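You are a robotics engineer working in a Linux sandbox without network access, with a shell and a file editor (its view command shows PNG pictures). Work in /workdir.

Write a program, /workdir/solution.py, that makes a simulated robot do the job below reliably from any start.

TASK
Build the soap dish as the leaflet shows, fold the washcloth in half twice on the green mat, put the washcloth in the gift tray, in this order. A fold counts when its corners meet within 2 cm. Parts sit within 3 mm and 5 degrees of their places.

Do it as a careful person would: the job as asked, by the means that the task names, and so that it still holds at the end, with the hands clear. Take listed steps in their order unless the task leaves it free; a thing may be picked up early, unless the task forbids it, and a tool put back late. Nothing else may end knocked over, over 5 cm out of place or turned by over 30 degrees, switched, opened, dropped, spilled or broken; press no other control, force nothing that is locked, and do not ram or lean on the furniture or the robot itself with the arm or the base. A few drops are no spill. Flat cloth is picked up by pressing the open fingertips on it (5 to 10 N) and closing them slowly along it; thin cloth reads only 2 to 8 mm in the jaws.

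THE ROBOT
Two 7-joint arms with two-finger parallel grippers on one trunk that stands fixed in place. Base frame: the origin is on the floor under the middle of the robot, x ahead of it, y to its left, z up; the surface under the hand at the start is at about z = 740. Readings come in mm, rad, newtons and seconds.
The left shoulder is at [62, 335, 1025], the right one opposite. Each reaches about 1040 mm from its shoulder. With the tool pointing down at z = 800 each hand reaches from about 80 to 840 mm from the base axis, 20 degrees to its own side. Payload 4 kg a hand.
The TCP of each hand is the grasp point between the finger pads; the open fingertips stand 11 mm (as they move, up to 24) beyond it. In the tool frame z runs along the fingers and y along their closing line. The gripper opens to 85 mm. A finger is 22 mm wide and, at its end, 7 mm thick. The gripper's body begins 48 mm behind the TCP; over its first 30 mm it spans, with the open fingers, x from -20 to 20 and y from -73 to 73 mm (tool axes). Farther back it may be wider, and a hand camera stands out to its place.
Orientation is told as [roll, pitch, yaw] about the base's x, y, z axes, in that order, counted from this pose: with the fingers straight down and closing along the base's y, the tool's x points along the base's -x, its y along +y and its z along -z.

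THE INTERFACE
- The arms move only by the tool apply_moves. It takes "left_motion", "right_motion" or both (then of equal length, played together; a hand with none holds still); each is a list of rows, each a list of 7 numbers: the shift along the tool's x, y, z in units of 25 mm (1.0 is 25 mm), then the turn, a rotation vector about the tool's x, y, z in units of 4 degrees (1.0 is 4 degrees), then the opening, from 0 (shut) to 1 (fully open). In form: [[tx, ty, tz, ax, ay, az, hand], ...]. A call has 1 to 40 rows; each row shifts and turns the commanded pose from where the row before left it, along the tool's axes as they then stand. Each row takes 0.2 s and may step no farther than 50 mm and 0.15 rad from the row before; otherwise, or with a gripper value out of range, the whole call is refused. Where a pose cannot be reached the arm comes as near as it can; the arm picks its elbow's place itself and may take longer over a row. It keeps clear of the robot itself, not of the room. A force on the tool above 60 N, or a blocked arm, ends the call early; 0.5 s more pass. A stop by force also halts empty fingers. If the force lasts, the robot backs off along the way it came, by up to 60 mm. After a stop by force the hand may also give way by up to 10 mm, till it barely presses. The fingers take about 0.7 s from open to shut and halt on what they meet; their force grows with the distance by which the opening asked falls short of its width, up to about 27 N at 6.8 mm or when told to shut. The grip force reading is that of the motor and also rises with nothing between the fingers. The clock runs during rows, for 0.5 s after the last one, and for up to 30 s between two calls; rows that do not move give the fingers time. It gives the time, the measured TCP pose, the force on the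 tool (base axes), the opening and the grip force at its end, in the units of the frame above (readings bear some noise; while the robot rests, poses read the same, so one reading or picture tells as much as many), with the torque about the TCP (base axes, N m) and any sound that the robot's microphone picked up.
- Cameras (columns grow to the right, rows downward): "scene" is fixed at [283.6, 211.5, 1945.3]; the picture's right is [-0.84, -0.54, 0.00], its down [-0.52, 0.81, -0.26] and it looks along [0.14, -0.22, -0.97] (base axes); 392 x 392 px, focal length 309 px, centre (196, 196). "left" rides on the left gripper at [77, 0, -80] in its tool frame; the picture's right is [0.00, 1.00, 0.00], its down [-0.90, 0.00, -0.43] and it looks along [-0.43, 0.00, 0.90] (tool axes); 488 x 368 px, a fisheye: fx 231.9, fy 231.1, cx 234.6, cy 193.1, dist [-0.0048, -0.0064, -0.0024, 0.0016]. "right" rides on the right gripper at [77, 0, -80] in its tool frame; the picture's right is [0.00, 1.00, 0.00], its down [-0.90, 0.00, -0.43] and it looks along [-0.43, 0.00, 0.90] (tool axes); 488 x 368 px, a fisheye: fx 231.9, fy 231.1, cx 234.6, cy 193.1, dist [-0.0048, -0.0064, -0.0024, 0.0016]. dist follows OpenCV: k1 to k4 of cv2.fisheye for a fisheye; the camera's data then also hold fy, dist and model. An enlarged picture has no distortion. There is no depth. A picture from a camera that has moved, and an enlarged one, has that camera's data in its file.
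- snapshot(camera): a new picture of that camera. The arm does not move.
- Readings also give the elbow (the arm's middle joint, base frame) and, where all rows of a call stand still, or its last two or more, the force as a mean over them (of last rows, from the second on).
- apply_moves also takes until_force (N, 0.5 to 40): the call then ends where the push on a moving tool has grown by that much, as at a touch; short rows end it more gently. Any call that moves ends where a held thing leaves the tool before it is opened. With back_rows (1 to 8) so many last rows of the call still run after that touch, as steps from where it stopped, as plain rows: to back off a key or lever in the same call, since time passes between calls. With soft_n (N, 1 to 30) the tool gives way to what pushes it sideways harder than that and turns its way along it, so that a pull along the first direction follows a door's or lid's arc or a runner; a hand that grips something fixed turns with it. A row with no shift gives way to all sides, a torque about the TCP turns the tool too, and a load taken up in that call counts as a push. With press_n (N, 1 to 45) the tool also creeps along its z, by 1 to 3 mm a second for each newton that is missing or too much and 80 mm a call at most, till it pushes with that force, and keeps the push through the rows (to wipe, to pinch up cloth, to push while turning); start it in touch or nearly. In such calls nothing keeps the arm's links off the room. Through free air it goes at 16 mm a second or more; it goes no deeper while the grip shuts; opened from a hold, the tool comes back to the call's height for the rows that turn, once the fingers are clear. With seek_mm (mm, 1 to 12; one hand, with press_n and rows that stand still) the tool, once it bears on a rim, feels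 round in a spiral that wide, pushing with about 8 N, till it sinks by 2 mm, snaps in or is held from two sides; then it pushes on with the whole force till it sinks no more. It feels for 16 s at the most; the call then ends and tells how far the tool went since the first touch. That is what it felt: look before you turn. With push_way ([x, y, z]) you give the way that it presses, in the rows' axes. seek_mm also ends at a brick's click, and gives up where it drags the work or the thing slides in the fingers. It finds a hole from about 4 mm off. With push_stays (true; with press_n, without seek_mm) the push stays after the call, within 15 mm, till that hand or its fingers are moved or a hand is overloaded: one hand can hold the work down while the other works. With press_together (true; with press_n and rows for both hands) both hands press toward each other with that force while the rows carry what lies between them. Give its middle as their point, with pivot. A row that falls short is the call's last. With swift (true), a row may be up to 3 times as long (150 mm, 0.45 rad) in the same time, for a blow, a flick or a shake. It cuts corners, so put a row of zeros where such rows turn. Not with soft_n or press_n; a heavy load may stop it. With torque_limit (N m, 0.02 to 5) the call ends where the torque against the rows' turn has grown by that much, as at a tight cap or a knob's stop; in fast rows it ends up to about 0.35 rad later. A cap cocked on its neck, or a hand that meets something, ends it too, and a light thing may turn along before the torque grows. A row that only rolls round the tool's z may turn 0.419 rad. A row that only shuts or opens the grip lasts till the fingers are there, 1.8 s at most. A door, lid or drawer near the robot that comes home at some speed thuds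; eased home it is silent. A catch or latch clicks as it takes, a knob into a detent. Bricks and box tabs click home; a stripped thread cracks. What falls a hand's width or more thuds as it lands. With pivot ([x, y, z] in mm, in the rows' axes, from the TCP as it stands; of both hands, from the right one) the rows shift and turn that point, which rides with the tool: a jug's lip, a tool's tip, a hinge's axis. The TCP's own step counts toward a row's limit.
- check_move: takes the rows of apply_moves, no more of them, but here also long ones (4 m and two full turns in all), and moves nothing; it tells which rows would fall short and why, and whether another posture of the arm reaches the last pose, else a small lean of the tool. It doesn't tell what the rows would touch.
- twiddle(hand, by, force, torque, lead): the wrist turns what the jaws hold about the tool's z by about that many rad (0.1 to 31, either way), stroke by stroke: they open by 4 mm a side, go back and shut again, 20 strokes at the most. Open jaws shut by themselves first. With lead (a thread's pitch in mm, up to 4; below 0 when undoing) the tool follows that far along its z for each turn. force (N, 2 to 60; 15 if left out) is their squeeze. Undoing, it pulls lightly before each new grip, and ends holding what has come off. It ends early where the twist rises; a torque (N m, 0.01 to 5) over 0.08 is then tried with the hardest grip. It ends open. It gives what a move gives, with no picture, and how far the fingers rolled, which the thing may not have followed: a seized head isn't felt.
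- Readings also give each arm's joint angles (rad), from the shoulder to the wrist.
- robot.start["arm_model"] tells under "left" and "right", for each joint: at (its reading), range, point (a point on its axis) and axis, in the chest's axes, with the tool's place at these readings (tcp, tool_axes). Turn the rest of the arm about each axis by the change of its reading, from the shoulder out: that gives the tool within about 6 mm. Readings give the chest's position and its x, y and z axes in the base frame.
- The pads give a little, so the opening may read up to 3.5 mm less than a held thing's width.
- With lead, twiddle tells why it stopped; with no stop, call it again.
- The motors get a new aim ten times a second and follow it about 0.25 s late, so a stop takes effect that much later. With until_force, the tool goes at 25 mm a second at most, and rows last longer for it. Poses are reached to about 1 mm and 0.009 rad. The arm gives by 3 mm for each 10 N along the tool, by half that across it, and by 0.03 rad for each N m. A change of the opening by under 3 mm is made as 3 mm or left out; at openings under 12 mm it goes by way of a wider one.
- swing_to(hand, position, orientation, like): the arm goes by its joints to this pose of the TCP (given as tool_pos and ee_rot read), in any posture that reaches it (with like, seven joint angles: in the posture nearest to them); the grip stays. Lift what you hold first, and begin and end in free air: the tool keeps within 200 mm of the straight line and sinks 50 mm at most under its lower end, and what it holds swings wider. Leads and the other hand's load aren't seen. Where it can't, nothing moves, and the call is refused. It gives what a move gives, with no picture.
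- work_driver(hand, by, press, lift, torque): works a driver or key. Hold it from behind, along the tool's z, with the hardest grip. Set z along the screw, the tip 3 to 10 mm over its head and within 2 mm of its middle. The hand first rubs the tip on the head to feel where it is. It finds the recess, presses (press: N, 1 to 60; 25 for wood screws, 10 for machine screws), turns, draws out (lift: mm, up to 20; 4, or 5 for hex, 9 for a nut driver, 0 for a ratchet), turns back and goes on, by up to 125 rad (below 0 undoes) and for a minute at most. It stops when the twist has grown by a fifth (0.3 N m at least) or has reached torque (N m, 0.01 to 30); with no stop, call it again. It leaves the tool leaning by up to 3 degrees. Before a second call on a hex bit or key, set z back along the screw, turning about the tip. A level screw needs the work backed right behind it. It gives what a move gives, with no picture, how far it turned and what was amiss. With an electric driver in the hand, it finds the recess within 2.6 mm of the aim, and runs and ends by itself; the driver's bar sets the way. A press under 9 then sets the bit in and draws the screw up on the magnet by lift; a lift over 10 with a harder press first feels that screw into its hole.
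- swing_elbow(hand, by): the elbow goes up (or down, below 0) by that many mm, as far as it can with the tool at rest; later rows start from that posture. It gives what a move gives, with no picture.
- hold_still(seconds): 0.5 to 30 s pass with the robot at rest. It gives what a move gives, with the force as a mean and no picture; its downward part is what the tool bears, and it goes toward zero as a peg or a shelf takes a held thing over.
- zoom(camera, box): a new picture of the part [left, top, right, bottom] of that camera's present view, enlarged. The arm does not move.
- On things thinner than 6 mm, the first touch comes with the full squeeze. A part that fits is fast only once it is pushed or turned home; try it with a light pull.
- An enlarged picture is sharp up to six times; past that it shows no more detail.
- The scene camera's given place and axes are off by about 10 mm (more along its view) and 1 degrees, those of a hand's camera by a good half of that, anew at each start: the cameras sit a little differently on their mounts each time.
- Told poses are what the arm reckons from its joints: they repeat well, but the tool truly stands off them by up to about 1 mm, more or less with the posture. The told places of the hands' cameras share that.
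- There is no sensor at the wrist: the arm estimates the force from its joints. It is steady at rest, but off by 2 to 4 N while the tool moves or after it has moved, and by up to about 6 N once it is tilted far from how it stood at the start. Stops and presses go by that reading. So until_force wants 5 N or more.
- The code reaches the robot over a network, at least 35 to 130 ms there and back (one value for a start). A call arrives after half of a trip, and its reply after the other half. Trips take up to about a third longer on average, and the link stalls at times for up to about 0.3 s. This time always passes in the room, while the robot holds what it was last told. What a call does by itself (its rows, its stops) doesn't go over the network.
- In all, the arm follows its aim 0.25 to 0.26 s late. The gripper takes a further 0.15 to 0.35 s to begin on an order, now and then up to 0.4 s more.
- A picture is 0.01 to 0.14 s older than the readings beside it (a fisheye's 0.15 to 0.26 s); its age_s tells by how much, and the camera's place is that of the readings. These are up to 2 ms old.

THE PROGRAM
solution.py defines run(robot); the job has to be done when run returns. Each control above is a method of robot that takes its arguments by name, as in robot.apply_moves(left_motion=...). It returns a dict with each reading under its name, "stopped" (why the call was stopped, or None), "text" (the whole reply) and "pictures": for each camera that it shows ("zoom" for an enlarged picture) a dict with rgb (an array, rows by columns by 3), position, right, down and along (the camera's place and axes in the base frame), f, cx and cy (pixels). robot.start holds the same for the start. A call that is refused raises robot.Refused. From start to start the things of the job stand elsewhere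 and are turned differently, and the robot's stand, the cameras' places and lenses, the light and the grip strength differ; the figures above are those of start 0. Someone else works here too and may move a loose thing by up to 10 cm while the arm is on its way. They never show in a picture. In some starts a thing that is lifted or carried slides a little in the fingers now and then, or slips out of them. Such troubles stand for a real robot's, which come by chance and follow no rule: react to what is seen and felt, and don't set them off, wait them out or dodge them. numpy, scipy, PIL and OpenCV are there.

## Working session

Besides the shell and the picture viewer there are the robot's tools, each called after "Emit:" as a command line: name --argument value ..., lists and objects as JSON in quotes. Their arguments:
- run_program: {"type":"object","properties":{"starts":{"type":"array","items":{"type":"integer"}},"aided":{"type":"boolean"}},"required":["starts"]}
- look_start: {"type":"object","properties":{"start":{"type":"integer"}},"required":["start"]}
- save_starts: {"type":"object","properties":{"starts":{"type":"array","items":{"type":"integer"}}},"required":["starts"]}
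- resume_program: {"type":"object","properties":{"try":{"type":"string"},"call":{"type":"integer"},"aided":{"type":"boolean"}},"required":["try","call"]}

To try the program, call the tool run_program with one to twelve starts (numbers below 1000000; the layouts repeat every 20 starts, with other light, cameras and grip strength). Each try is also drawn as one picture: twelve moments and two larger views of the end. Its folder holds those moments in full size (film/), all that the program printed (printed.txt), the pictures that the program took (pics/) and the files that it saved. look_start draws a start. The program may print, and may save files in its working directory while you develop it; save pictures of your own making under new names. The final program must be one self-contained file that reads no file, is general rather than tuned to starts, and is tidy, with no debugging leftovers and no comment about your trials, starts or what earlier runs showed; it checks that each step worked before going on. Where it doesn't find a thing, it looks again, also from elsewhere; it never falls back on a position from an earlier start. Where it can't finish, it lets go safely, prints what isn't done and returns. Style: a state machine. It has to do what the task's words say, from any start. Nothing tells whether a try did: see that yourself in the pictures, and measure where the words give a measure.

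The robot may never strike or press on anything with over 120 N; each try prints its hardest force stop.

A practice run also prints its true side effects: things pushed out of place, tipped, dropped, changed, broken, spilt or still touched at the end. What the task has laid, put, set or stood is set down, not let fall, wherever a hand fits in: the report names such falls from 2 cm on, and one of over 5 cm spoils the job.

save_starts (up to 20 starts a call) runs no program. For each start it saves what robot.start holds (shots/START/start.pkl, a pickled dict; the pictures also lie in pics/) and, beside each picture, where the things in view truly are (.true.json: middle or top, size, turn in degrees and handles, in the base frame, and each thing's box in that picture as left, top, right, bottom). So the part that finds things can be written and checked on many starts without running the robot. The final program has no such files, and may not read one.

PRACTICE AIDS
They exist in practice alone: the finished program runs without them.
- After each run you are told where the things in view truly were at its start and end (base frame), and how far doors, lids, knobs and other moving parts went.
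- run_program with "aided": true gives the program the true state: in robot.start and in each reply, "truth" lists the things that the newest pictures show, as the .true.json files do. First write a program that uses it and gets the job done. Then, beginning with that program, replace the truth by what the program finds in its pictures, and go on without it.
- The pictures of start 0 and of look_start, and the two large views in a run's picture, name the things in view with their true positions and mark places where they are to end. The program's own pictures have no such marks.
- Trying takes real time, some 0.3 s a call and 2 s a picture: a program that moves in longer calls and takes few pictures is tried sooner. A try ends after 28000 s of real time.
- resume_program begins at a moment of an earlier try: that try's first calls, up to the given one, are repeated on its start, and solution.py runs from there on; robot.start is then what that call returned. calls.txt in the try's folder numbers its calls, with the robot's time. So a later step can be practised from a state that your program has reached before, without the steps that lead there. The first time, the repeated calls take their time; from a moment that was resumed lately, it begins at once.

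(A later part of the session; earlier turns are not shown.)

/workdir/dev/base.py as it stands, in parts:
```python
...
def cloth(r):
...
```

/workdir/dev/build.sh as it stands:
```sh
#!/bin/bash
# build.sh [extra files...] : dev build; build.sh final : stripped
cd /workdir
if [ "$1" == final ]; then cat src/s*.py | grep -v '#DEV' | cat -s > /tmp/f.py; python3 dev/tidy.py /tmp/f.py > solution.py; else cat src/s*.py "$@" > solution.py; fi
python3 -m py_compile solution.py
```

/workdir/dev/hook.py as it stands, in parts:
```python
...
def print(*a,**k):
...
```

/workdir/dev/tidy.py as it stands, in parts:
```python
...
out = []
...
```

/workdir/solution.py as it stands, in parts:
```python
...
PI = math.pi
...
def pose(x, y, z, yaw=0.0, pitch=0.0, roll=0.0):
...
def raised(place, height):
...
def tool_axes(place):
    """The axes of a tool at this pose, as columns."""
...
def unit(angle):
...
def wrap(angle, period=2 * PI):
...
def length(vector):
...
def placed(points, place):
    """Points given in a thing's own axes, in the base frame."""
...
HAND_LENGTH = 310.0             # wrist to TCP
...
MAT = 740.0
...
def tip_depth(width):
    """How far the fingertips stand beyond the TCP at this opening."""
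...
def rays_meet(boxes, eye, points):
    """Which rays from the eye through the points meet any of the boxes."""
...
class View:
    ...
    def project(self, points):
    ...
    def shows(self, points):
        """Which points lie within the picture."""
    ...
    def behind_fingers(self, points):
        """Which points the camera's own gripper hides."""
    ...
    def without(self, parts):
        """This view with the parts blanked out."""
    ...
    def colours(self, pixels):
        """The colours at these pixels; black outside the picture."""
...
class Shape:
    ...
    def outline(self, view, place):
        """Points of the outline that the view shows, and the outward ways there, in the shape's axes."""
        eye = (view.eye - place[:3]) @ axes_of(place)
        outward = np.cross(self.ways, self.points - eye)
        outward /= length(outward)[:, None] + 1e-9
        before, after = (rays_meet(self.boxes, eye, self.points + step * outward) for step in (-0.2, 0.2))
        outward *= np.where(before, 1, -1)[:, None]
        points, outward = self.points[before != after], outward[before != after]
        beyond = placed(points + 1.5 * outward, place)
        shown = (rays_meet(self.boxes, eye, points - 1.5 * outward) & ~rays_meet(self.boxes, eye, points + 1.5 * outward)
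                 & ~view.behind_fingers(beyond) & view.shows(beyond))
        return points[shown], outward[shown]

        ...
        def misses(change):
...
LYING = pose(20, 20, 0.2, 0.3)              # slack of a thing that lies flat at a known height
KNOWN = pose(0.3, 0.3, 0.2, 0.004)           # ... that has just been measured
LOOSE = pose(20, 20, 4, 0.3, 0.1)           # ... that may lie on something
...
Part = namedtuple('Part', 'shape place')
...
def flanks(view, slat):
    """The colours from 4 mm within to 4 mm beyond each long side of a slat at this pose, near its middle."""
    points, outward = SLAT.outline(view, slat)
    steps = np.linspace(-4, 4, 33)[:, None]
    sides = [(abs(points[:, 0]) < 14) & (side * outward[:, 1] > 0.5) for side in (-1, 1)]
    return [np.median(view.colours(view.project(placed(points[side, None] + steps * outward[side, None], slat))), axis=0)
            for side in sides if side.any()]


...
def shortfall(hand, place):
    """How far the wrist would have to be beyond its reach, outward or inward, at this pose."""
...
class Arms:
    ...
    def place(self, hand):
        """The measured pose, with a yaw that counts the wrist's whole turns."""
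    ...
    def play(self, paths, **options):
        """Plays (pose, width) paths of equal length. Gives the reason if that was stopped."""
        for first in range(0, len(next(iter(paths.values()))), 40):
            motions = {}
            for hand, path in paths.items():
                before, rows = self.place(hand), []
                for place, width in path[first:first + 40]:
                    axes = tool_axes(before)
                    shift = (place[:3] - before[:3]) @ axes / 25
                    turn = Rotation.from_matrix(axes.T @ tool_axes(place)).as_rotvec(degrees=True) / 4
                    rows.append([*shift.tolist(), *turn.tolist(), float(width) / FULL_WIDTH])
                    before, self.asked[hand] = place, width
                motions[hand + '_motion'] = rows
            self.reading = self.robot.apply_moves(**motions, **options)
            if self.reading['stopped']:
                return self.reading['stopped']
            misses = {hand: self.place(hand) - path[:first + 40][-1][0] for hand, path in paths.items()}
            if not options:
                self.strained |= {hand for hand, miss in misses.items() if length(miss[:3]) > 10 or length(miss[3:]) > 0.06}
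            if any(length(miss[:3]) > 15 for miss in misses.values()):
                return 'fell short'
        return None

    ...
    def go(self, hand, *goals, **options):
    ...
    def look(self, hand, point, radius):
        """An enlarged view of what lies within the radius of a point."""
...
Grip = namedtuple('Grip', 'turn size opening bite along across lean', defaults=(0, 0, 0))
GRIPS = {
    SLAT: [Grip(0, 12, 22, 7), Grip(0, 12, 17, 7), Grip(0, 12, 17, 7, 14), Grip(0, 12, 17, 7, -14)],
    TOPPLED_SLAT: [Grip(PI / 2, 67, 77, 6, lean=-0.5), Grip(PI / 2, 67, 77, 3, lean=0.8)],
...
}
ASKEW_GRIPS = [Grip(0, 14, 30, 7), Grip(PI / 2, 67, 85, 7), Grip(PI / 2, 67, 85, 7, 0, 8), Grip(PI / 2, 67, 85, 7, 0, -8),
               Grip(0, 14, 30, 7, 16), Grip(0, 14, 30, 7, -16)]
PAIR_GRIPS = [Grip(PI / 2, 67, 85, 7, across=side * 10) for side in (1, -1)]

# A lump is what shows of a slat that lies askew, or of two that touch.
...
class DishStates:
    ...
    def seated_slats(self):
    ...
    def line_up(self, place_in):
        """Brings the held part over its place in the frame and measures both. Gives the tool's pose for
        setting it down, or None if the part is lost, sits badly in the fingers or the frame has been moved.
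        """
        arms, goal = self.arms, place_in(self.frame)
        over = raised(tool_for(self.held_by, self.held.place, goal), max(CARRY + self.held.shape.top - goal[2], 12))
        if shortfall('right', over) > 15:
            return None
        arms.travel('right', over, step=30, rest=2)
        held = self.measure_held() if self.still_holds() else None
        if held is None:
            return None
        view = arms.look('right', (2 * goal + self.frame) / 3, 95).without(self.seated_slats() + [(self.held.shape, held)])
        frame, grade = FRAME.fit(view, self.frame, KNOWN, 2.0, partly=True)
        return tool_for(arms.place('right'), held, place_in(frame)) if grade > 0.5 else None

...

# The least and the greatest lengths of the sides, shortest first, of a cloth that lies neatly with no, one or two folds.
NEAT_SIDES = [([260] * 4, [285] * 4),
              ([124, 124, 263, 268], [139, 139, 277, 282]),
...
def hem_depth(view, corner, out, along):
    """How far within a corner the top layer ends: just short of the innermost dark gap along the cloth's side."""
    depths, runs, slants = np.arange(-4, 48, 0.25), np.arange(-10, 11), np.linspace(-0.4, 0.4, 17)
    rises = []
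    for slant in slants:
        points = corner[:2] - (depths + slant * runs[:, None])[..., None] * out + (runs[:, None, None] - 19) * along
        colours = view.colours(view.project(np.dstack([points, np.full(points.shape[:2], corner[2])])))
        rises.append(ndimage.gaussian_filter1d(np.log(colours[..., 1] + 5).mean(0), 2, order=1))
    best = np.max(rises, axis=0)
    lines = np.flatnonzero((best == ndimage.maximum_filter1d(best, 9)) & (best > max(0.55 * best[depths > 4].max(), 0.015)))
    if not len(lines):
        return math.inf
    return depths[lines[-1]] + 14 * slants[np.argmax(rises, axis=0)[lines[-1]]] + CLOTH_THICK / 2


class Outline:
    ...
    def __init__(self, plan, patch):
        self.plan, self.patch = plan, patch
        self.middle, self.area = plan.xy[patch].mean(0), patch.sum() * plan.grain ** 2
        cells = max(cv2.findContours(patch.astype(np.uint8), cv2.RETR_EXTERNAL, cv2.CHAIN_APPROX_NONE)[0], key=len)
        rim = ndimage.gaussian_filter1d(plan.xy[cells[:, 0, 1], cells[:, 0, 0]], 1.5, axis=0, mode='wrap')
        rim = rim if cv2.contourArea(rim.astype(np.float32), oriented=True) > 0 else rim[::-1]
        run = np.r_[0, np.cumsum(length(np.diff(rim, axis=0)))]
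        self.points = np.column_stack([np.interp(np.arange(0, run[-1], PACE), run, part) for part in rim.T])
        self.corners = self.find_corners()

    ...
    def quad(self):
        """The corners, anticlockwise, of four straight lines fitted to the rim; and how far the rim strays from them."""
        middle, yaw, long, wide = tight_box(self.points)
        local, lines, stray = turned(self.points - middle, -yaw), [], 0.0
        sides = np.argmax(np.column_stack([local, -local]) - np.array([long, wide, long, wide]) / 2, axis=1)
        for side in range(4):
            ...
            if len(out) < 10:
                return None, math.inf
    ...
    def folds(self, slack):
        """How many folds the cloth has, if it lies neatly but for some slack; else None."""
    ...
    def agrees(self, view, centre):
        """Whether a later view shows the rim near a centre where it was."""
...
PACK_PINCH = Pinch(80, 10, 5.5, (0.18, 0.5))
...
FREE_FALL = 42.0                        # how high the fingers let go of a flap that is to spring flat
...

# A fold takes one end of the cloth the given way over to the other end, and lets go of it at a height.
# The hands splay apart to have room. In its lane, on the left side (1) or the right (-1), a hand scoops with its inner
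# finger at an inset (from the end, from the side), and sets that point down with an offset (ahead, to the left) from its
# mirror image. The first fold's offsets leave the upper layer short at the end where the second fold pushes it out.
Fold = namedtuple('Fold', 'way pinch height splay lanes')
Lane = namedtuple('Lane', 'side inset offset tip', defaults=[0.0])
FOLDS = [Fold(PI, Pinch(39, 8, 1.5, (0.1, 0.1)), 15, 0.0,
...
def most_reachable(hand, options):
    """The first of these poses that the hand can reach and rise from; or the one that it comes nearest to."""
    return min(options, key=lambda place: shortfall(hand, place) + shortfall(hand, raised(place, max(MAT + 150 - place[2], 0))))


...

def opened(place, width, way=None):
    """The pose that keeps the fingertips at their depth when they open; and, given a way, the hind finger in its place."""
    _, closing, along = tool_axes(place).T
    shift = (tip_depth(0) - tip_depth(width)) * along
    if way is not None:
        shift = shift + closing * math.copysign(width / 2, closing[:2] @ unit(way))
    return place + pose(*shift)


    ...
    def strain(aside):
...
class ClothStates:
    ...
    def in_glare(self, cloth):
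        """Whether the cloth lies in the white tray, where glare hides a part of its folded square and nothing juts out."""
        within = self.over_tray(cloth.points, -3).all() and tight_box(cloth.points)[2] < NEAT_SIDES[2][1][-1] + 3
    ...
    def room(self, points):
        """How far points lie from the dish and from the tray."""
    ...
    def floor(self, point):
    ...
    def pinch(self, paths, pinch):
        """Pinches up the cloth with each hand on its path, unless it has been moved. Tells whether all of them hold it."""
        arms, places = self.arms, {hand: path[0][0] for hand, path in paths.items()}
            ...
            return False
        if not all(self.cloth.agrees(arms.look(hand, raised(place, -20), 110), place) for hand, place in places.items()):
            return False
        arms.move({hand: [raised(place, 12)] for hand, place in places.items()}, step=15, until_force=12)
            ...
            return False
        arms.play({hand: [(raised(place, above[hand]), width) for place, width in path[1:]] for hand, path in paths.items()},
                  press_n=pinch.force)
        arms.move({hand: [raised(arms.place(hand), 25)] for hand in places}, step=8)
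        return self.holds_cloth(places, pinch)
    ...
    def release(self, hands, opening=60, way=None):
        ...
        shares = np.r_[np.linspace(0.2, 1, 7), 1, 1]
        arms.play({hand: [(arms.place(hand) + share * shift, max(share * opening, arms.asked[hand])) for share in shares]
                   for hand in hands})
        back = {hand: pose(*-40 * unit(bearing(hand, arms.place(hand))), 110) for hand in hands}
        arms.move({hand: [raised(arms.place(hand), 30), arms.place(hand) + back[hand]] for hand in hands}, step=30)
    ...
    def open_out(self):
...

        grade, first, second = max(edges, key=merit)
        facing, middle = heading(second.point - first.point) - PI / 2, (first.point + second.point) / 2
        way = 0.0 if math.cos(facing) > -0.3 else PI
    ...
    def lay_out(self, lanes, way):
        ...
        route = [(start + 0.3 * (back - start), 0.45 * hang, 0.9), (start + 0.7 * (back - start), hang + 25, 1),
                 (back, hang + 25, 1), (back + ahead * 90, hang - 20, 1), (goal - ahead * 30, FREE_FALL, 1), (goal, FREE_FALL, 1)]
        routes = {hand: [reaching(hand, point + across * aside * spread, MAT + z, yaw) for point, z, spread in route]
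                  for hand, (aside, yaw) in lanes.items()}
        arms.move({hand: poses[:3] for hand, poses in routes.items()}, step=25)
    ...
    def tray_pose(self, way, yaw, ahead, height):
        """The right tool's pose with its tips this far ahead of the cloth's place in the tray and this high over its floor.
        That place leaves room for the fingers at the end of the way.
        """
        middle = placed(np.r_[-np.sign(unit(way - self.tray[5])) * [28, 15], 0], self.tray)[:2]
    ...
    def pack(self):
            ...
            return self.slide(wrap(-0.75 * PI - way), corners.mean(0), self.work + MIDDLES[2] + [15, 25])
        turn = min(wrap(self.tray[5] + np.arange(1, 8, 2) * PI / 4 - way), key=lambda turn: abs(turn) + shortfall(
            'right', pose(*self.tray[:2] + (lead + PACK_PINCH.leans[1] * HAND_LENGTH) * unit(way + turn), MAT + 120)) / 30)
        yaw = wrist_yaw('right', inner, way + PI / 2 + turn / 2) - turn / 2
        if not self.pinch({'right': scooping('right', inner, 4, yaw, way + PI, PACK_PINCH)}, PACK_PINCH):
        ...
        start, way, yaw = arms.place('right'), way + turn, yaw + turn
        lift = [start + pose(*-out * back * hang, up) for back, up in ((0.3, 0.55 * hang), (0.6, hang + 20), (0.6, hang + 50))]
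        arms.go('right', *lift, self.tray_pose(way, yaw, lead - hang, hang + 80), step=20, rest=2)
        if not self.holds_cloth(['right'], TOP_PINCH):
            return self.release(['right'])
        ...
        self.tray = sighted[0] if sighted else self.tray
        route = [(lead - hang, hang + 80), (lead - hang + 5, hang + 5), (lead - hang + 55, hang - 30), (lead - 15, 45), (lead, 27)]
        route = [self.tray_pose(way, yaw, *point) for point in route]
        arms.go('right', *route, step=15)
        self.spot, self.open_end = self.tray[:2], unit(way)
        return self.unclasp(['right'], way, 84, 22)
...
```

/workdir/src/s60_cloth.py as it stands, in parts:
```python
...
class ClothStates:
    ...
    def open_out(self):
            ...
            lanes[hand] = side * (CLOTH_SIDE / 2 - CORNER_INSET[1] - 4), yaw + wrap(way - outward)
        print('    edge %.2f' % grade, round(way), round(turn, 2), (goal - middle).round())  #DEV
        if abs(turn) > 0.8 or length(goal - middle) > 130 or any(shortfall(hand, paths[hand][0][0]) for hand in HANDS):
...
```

```bash
cd /workdir; cp solution.py /tmp/before.py; python3 - <<'EOF'
import glob
def sub(old, new):
    hits = [p for p in glob.glob('src/s*.py') if old in open(p).read()]
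    assert len(hits) == 1, (old, hits)
    s = open(hits[0]).read()
    assert s.count(old) == 1, old
    open(hits[0], 'w').write(s.replace(old, new))

sub('''        shown = (rays_meet(self.boxes, eye, points - 1.5 * outward) & ~rays_meet(self.boxes, eye, points + 1.5 * outward)
                 & ~view.behind_fingers(beyond) & view.shows(beyond))
''', '''        within, outwith = (rays_meet(self.boxes, eye, points + step * outward) for step in (-1.5, 1.5))
        shown = within & ~outwith & ~view.behind_fingers(beyond) & view.shows(beyond)
'''.replace('outwith', 'around'))
sub('''    return [np.median(view.colours(view.project(placed(points[side, None] + steps * outward[side, None], slat))), axis=0)
            for side in sides if side.any()]
''', '''    strips = [placed(points[side, None] + steps * outward[side, None], slat) for side in sides if side.any()]
    return [np.median(view.colours(view.project(strip)), axis=0) for strip in strips]
''')
sub('''                self.strained |= {hand for hand, miss in misses.items() if length(miss[:3]) > 10 or length(miss[3:]) > 0.06}
''', '''                self.strained |= {hand for hand, miss in misses.items()
                                  if length(miss[:3]) > 10 or length(miss[3:]) > 0.06}
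''')
sub('''ASKEW_GRIPS = [Grip(0, 14, 30, 7), Grip(PI / 2, 67, 85, 7), Grip(PI / 2, 67, 85, 7, 0, 8), Grip(PI / 2, 67, 85, 7, 0, -8),
               Grip(0, 14, 30, 7, 16), Grip(0, 14, 30, 7, -16)]
''', '''ASKEW_GRIPS = [Grip(0, 14, 30, 7), Grip(PI / 2, 67, 85, 7),
               Grip(PI / 2, 67, 85, 7, across=8), Grip(PI / 2, 67, 85, 7, across=-8),
               Grip(0, 14, 30, 7, along=16), Grip(0, 14, 30, 7, along=-16)]
''')
sub('''Grip(0, 12, 17, 7, 14), Grip(0, 12, 17, 7, -14)]''', '''Grip(0, 12, 17, 7, along=14), Grip(0, 12, 17, 7, along=-14)]''')
sub('''        view = arms.look('right', (2 * goal + self.frame) / 3, 95).without(self.seated_slats() + [(self.held.shape, held)])
''', '''        view = arms.look('right', (2 * goal + self.frame) / 3, 95)
        view = view.without(self.seated_slats() + [Part(self.held.shape, held)])
''')
sub('''# The least and the greatest lengths of the sides, shortest first, of a cloth that lies neatly with no, one or two folds.
''', '''# The least and the greatest lengths of the sides, shortest first, of a neat cloth with no, one or two folds.
''')
sub('''    lines = np.flatnonzero((best == ndimage.maximum_filter1d(best, 9)) & (best > max(0.55 * best[depths > 4].max(), 0.015)))
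''', '''    strong = best > max(0.55 * best[depths > 4].max(), 0.015)
    lines = np.flatnonzero((best == ndimage.maximum_filter1d(best, 9)) & strong)
''')
sub('''"""The corners, anticlockwise, of four straight lines fitted to the rim; and how far the rim strays from them."""''',
    '''"""The corners, anticlockwise, of four lines fitted to the rim; and how far the rim strays from these."""''')
sub('''# A fold takes one end of the cloth the given way over to the other end, and lets go of it at a height.
# The hands splay apart to have room. In its lane, on the left side (1) or the right (-1), a hand scoops with its inner
# finger at an inset (from the end, from the side), and sets that point down with an offset (ahead, to the left) from its
# mirror image. The first fold's offsets leave the upper layer short at the end where the second fold pushes it out.
''', '''# A fold takes one end of the cloth the given way over to the other end, and lets go of it at a height.
# The hands splay apart to have room. In its lane, on the left side (1) or the right (-1), a hand scoops with its
# inner finger at an inset (from the end, from the side). It sets that point down with an offset (ahead, to the left)
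# from its mirror image, and tips over on the way. The first fold's offsets leave the upper layer short at the end
# where the second fold pushes it out.
''')
sub('''    return min(options, key=lambda place: shortfall(hand, place) + shortfall(hand, raised(place, max(MAT + 150 - place[2], 0))))
''', '''    def strain(place):
        return shortfall(hand, place) + shortfall(hand, raised(place, max(MAT + 150 - place[2], 0)))

    return min(options, key=strain)
''')
sub('''    """The pose that keeps the fingertips at their depth when they open; and, given a way, the hind finger in its place."""
    _, closing, along = tool_axes(place).T
    shift = (tip_depth(0) - tip_depth(width)) * along
    if way is not None:
        shift = shift + closing * math.copysign(width / 2, closing[:2] @ unit(way))
    return place + pose(*shift)
''', '''    """The pose that keeps the hind fingertip in its place when the fingers open this way."""
    _, across, along = tool_axes(place).T
    shift = (tip_depth(0) - tip_depth(width)) * along + across * math.copysign(width / 2, across[:2] @ unit(way))
    return place + pose(*shift)
''')
sub('def opened(place, width, way=None):', 'def opened(place, width, way):')
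sub('''"""Whether the cloth lies in the white tray, where glare hides a part of its folded square and nothing juts out."""''',
    '''"""Whether the cloth lies in the white tray, with a part of its square lost in glare and nothing jutting out."""''')
sub('''"""Pinches up the cloth with each hand on its path, unless it has been moved. Tells whether all of them hold it."""''',
    '''"""Pinches up the cloth with each hand on its path, unless it has been moved. Tells whether all hold it."""''')
sub('''        if not all(self.cloth.agrees(arms.look(hand, raised(place, -20), 110), place) for hand, place in places.items()):
''', '''        if not all(self.cloth.agrees(arms.look(hand, raised(places[hand], -20), 110), places[hand]) for hand in places):
''')
sub('''        arms.play({hand: [(raised(place, above[hand]), width) for place, width in path[1:]] for hand, path in paths.items()},
                  press_n=pinch.force)
''', '''        arms.play({hand: [(raised(place, above[hand]), width) for place, width in path[1:]]
                   for hand, path in paths.items()}, press_n=pinch.force)
''')
sub('''        arms.play({hand: [(arms.place(hand) + share * shift, max(share * opening, arms.asked[hand])) for share in shares]
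                   for hand in hands})
''', '''        arms.play({hand: [(arms.place(hand) + share * shift, max(share * opening, arms.asked[hand]))
                          for share in shares] for hand in hands})
''')
sub('''                 (back, hang + 25, 1), (back + ahead * 90, hang - 20, 1), (goal - ahead * 30, FREE_FALL, 1), (goal, FREE_FALL, 1)]
''', '''                 (back, hang + 25, 1), (back + ahead * 90, hang - 20, 1),
                 (goal - ahead * 30, FREE_FALL, 1), (goal, FREE_FALL, 1)]
''')
sub('''        """The right tool's pose with its tips this far ahead of the cloth's place in the tray and this high over its floor.
        That place leaves room for the fingers at the end of the way.
''', '''        """The right tool's pose with its tips this far ahead of the cloth's place in the tray and this high over
        the tray's floor. That place leaves room for the fingers at the end of the way.
''')
sub('''        turn = min(wrap(self.tray[5] + np.arange(1, 8, 2) * PI / 4 - way), key=lambda turn: abs(turn) + shortfall(
            'right', pose(*self.tray[:2] + (lead + PACK_PINCH.leans[1] * HAND_LENGTH) * unit(way + turn), MAT + 120)) / 30)
''', '''
        def effort(turn):
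            wrist = self.tray[:2] + (lead + PACK_PINCH.leans[1] * HAND_LENGTH) * unit(way + turn)
            return abs(turn) + shortfall('right', pose(*wrist, MAT + 120)) / 30

        turn = min(wrap(self.tray[5] + np.arange(1, 8, 2) * PI / 4 - way), key=effort)
''')
sub('''        lift = [start + pose(*-out * back * hang, up) for back, up in ((0.3, 0.55 * hang), (0.6, hang + 20), (0.6, hang + 50))]
''', '''        lift = [start + pose(*-out * back * hang, up)
                for back, up in ((0.3, 0.55 * hang), (0.6, hang + 20), (0.6, hang + 50))]
''')
sub('''        route = [(lead - hang, hang + 80), (lead - hang + 5, hang + 5), (lead - hang + 55, hang - 30), (lead - 15, 45), (lead, 27)]
        route = [self.tray_pose(way, yaw, *point) for point in route]
        arms.go('right', *route, step=15)
''', '''        route = [(-hang, hang + 80), (5 - hang, hang + 5), (55 - hang, hang - 30), (-15, 45), (0, 27)]
        arms.go('right', *[self.tray_pose(way, yaw, lead + ahead, height) for ahead, height in route], step=15)
''')
sub('''        grade, first, second = max(edges, key=merit)
''', '''        _, first, second = max(edges, key=merit)
''')
sub('''        print('    edge %.2f' % grade, round(way)''', '''        print('    edge %.2f' % _, round(way)''')
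sub('''        self.plan, self.patch = plan, patch
''', '''        self.plan, self.patch = plan, patch  #DEV
''')
sub('''KNOWN = pose(0.3, 0.3, 0.2, 0.004)           #''', '''KNOWN = pose(0.3, 0.3, 0.2, 0.004)          #''')
EOF
grep -n "opened(" src/*.py; bash dev/build.sh final; diff /tmp/before.py solution.py | head -150
```

```text
src/s60_cloth.py:61:def opened(place, width, way):
src/s60_cloth.py:95:        path.append((opened(raised(place, height), width, inward + PI), width))
src/s60_cloth.py:245:            paths[hand] = [(raised(opened(place, width, way), max(dip * width - room, 0)), width) for width in widths]
350,351c350,351
<         shown = (rays_meet(self.boxes, eye, points - 1.5 * outward) & ~rays_meet(self.boxes, eye, points + 1.5 * outward)
<                  & ~view.behind_fingers(beyond) & view.shows(beyond))
---
>         within, around = (rays_meet(self.boxes, eye, points + step * outward) for step in (-1.5, 1.5))
>         shown = within & ~around & ~view.behind_fingers(beyond) & view.shows(beyond)
472c472
< KNOWN = pose(0.3, 0.3, 0.2, 0.004)           # ... that has just been measured
---
> KNOWN = pose(0.3, 0.3, 0.2, 0.004)          # ... that has just been measured
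497,498c497,498
<     return [np.median(view.colours(view.project(placed(points[side, None] + steps * outward[side, None], slat))), axis=0)
<             for side in sides if side.any()]
---
>     strips = [placed(points[side, None] + steps * outward[side, None], slat) for side in sides if side.any()]
>     return [np.median(view.colours(view.project(strip)), axis=0) for strip in strips]
586c586,587
<                 self.strained |= {hand for hand, miss in misses.items() if length(miss[:3]) > 10 or length(miss[3:]) > 0.06}
---
>                 self.strained |= {hand for hand, miss in misses.items()
>                                   if length(miss[:3]) > 10 or length(miss[3:]) > 0.06}
676c677
<     SLAT: [Grip(0, 12, 22, 7), Grip(0, 12, 17, 7), Grip(0, 12, 17, 7, 14), Grip(0, 12, 17, 7, -14)],
---
>     SLAT: [Grip(0, 12, 22, 7), Grip(0, 12, 17, 7), Grip(0, 12, 17, 7, along=14), Grip(0, 12, 17, 7, along=-14)],
680,681c681,683
< ASKEW_GRIPS = [Grip(0, 14, 30, 7), Grip(PI / 2, 67, 85, 7), Grip(PI / 2, 67, 85, 7, 0, 8), Grip(PI / 2, 67, 85, 7, 0, -8),
<                Grip(0, 14, 30, 7, 16), Grip(0, 14, 30, 7, -16)]
---
> ASKEW_GRIPS = [Grip(0, 14, 30, 7), Grip(PI / 2, 67, 85, 7),
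>                Grip(PI / 2, 67, 85, 7, across=8), Grip(PI / 2, 67, 85, 7, across=-8),
>                Grip(0, 14, 30, 7, along=16), Grip(0, 14, 30, 7, along=-16)]
1001c1003,1004
<         view = arms.look('right', (2 * goal + self.frame) / 3, 95).without(self.seated_slats() + [(self.held.shape, held)])
---
>         view = arms.look('right', (2 * goal + self.frame) / 3, 95)
>         view = view.without(self.seated_slats() + [Part(self.held.shape, held)])
1058c1061
< # The least and the greatest lengths of the sides, shortest first, of a cloth that lies neatly with no, one or two folds.
---
> # The least and the greatest lengths of the sides, shortest first, of a neat cloth with no, one or two folds.
1089c1092,1093
<     lines = np.flatnonzero((best == ndimage.maximum_filter1d(best, 9)) & (best > max(0.55 * best[depths > 4].max(), 0.015)))
---
>     strong = best > max(0.55 * best[depths > 4].max(), 0.015)
>     lines = np.flatnonzero((best == ndimage.maximum_filter1d(best, 9)) & strong)
1099d1102
<         self.plan, self.patch = plan, patch
1144c1147
<         """The corners, anticlockwise, of four straight lines fitted to the rim; and how far the rim strays from them."""
---
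>         """The corners, anticlockwise, of four lines fitted to the rim; and how far the rim strays from these."""
1198,1200c1201,1204
< # The hands splay apart to have room. In its lane, on the left side (1) or the right (-1), a hand scoops with its inner
< # finger at an inset (from the end, from the side), and sets that point down with an offset (ahead, to the left) from its
< # mirror image. The first fold's offsets leave the upper layer short at the end where the second fold pushes it out.
---
> # The hands splay apart to have room. In its lane, on the left side (1) or the right (-1), a hand scoops with its
> # inner finger at an inset (from the end, from the side). It sets that point down with an offset (ahead, to the left)
> # from its mirror image, and tips over on the way. The first fold's offsets leave the upper layer short at the end
> # where the second fold pushes it out.
1221c1225,1228
<     return min(options, key=lambda place: shortfall(hand, place) + shortfall(hand, raised(place, max(MAT + 150 - place[2], 0))))
---
>     def strain(place):
>         return shortfall(hand, place) + shortfall(hand, raised(place, max(MAT + 150 - place[2], 0)))
> 
>     return min(options, key=strain)
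1236,1241c1243,1246
< def opened(place, width, way=None):
<     """The pose that keeps the fingertips at their depth when they open; and, given a way, the hind finger in its place."""
<     _, closing, along = tool_axes(place).T
<     shift = (tip_depth(0) - tip_depth(width)) * along
<     if way is not None:
<         shift = shift + closing * math.copysign(width / 2, closing[:2] @ unit(way))
---
> def opened(place, width, way):
>     """The pose that keeps the hind fingertip in its place when the fingers open this way."""
>     _, across, along = tool_axes(place).T
>     shift = (tip_depth(0) - tip_depth(width)) * along + across * math.copysign(width / 2, across[:2] @ unit(way))
1339c1344
<         """Whether the cloth lies in the white tray, where glare hides a part of its folded square and nothing juts out."""
---
>         """Whether the cloth lies in the white tray, with a part of its square lost in glare and nothing jutting out."""
1374c1379
<         """Pinches up the cloth with each hand on its path, unless it has been moved. Tells whether all of them hold it."""
---
>         """Pinches up the cloth with each hand on its path, unless it has been moved. Tells whether all hold it."""
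1380c1385
<         if not all(self.cloth.agrees(arms.look(hand, raised(place, -20), 110), place) for hand, place in places.items()):
---
>         if not all(self.cloth.agrees(arms.look(hand, raised(places[hand], -20), 110), places[hand]) for hand in places):
1388,1389c1393,1394
<         arms.play({hand: [(raised(place, above[hand]), width) for place, width in path[1:]] for hand, path in paths.items()},
<                   press_n=pinch.force)
---
>         arms.play({hand: [(raised(place, above[hand]), width) for place, width in path[1:]]
>                    for hand, path in paths.items()}, press_n=pinch.force)
1401,1402c1406,1407
<         arms.play({hand: [(arms.place(hand) + share * shift, max(share * opening, arms.asked[hand])) for share in shares]
<                    for hand in hands})
---
>         arms.play({hand: [(arms.place(hand) + share * shift, max(share * opening, arms.asked[hand]))
>                           for share in shares] for hand in hands})
1463c1468
<         grade, first, second = max(edges, key=merit)
---
>         _, first, second = max(edges, key=merit)
1495c1500,1501
<                  (back, hang + 25, 1), (back + ahead * 90, hang - 20, 1), (goal - ahead * 30, FREE_FALL, 1), (goal, FREE_FALL, 1)]
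---
>                  (back, hang + 25, 1), (back + ahead * 90, hang - 20, 1),
>                  (goal - ahead * 30, FREE_FALL, 1), (goal, FREE_FALL, 1)]
1559,1560c1565,1566
<         """The right tool's pose with its tips this far ahead of the cloth's place in the tray and this high over its floor.
<         That place leaves room for the fingers at the end of the way.
---
>         """The right tool's pose with its tips this far ahead of the cloth's place in the tray and this high over
>         the tray's floor. That place leaves room for the fingers at the end of the way.
1574,1575c1580,1585
<         turn = min(wrap(self.tray[5] + np.arange(1, 8, 2) * PI / 4 - way), key=lambda turn: abs(turn) + shortfall(
<             'right', pose(*self.tray[:2] + (lead + PACK_PINCH.leans[1] * HAND_LENGTH) * unit(way + turn), MAT + 120)) / 30)
---
> 
>         def effort(turn):
>             wrist = self.tray[:2] + (lead + PACK_PINCH.leans[1] * HAND_LENGTH) * unit(way + turn)
>             return abs(turn) + shortfall('right', pose(*wrist, MAT + 120)) / 30
> 
>         turn = min(wrap(self.tray[5] + np.arange(1, 8, 2) * PI / 4 - way), key=effort)
1581c1591,1592
<         lift = [start + pose(*-out * back * hang, up) for back, up in ((0.3, 0.55 * hang), (0.6, hang + 20), (0.6, hang + 50))]
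---
>         lift = [start + pose(*-out * back * hang, up)
>                 for back, up in ((0.3, 0.55 * hang), (0.6, hang + 20), (0.6, hang + 50))]
1587,1589c1598,1599
<         route = [(lead - hang, hang + 80), (lead - hang + 5, hang + 5), (lead - hang + 55, hang - 30), (lead - 15, 45), (lead, 27)]
<         route = [self.tray_pose(way, yaw, *point) for point in route]
<         arms.go('right', *route, step=15)
---
>         route = [(-hang, hang + 80), (5 - hang, hang + 5), (55 - hang, hang - 30), (-15, 45), (0, 27)]
>         arms.go('right', *[self.tray_pose(way, yaw, lead + ahead, height) for ahead, height in route], step=15)
```

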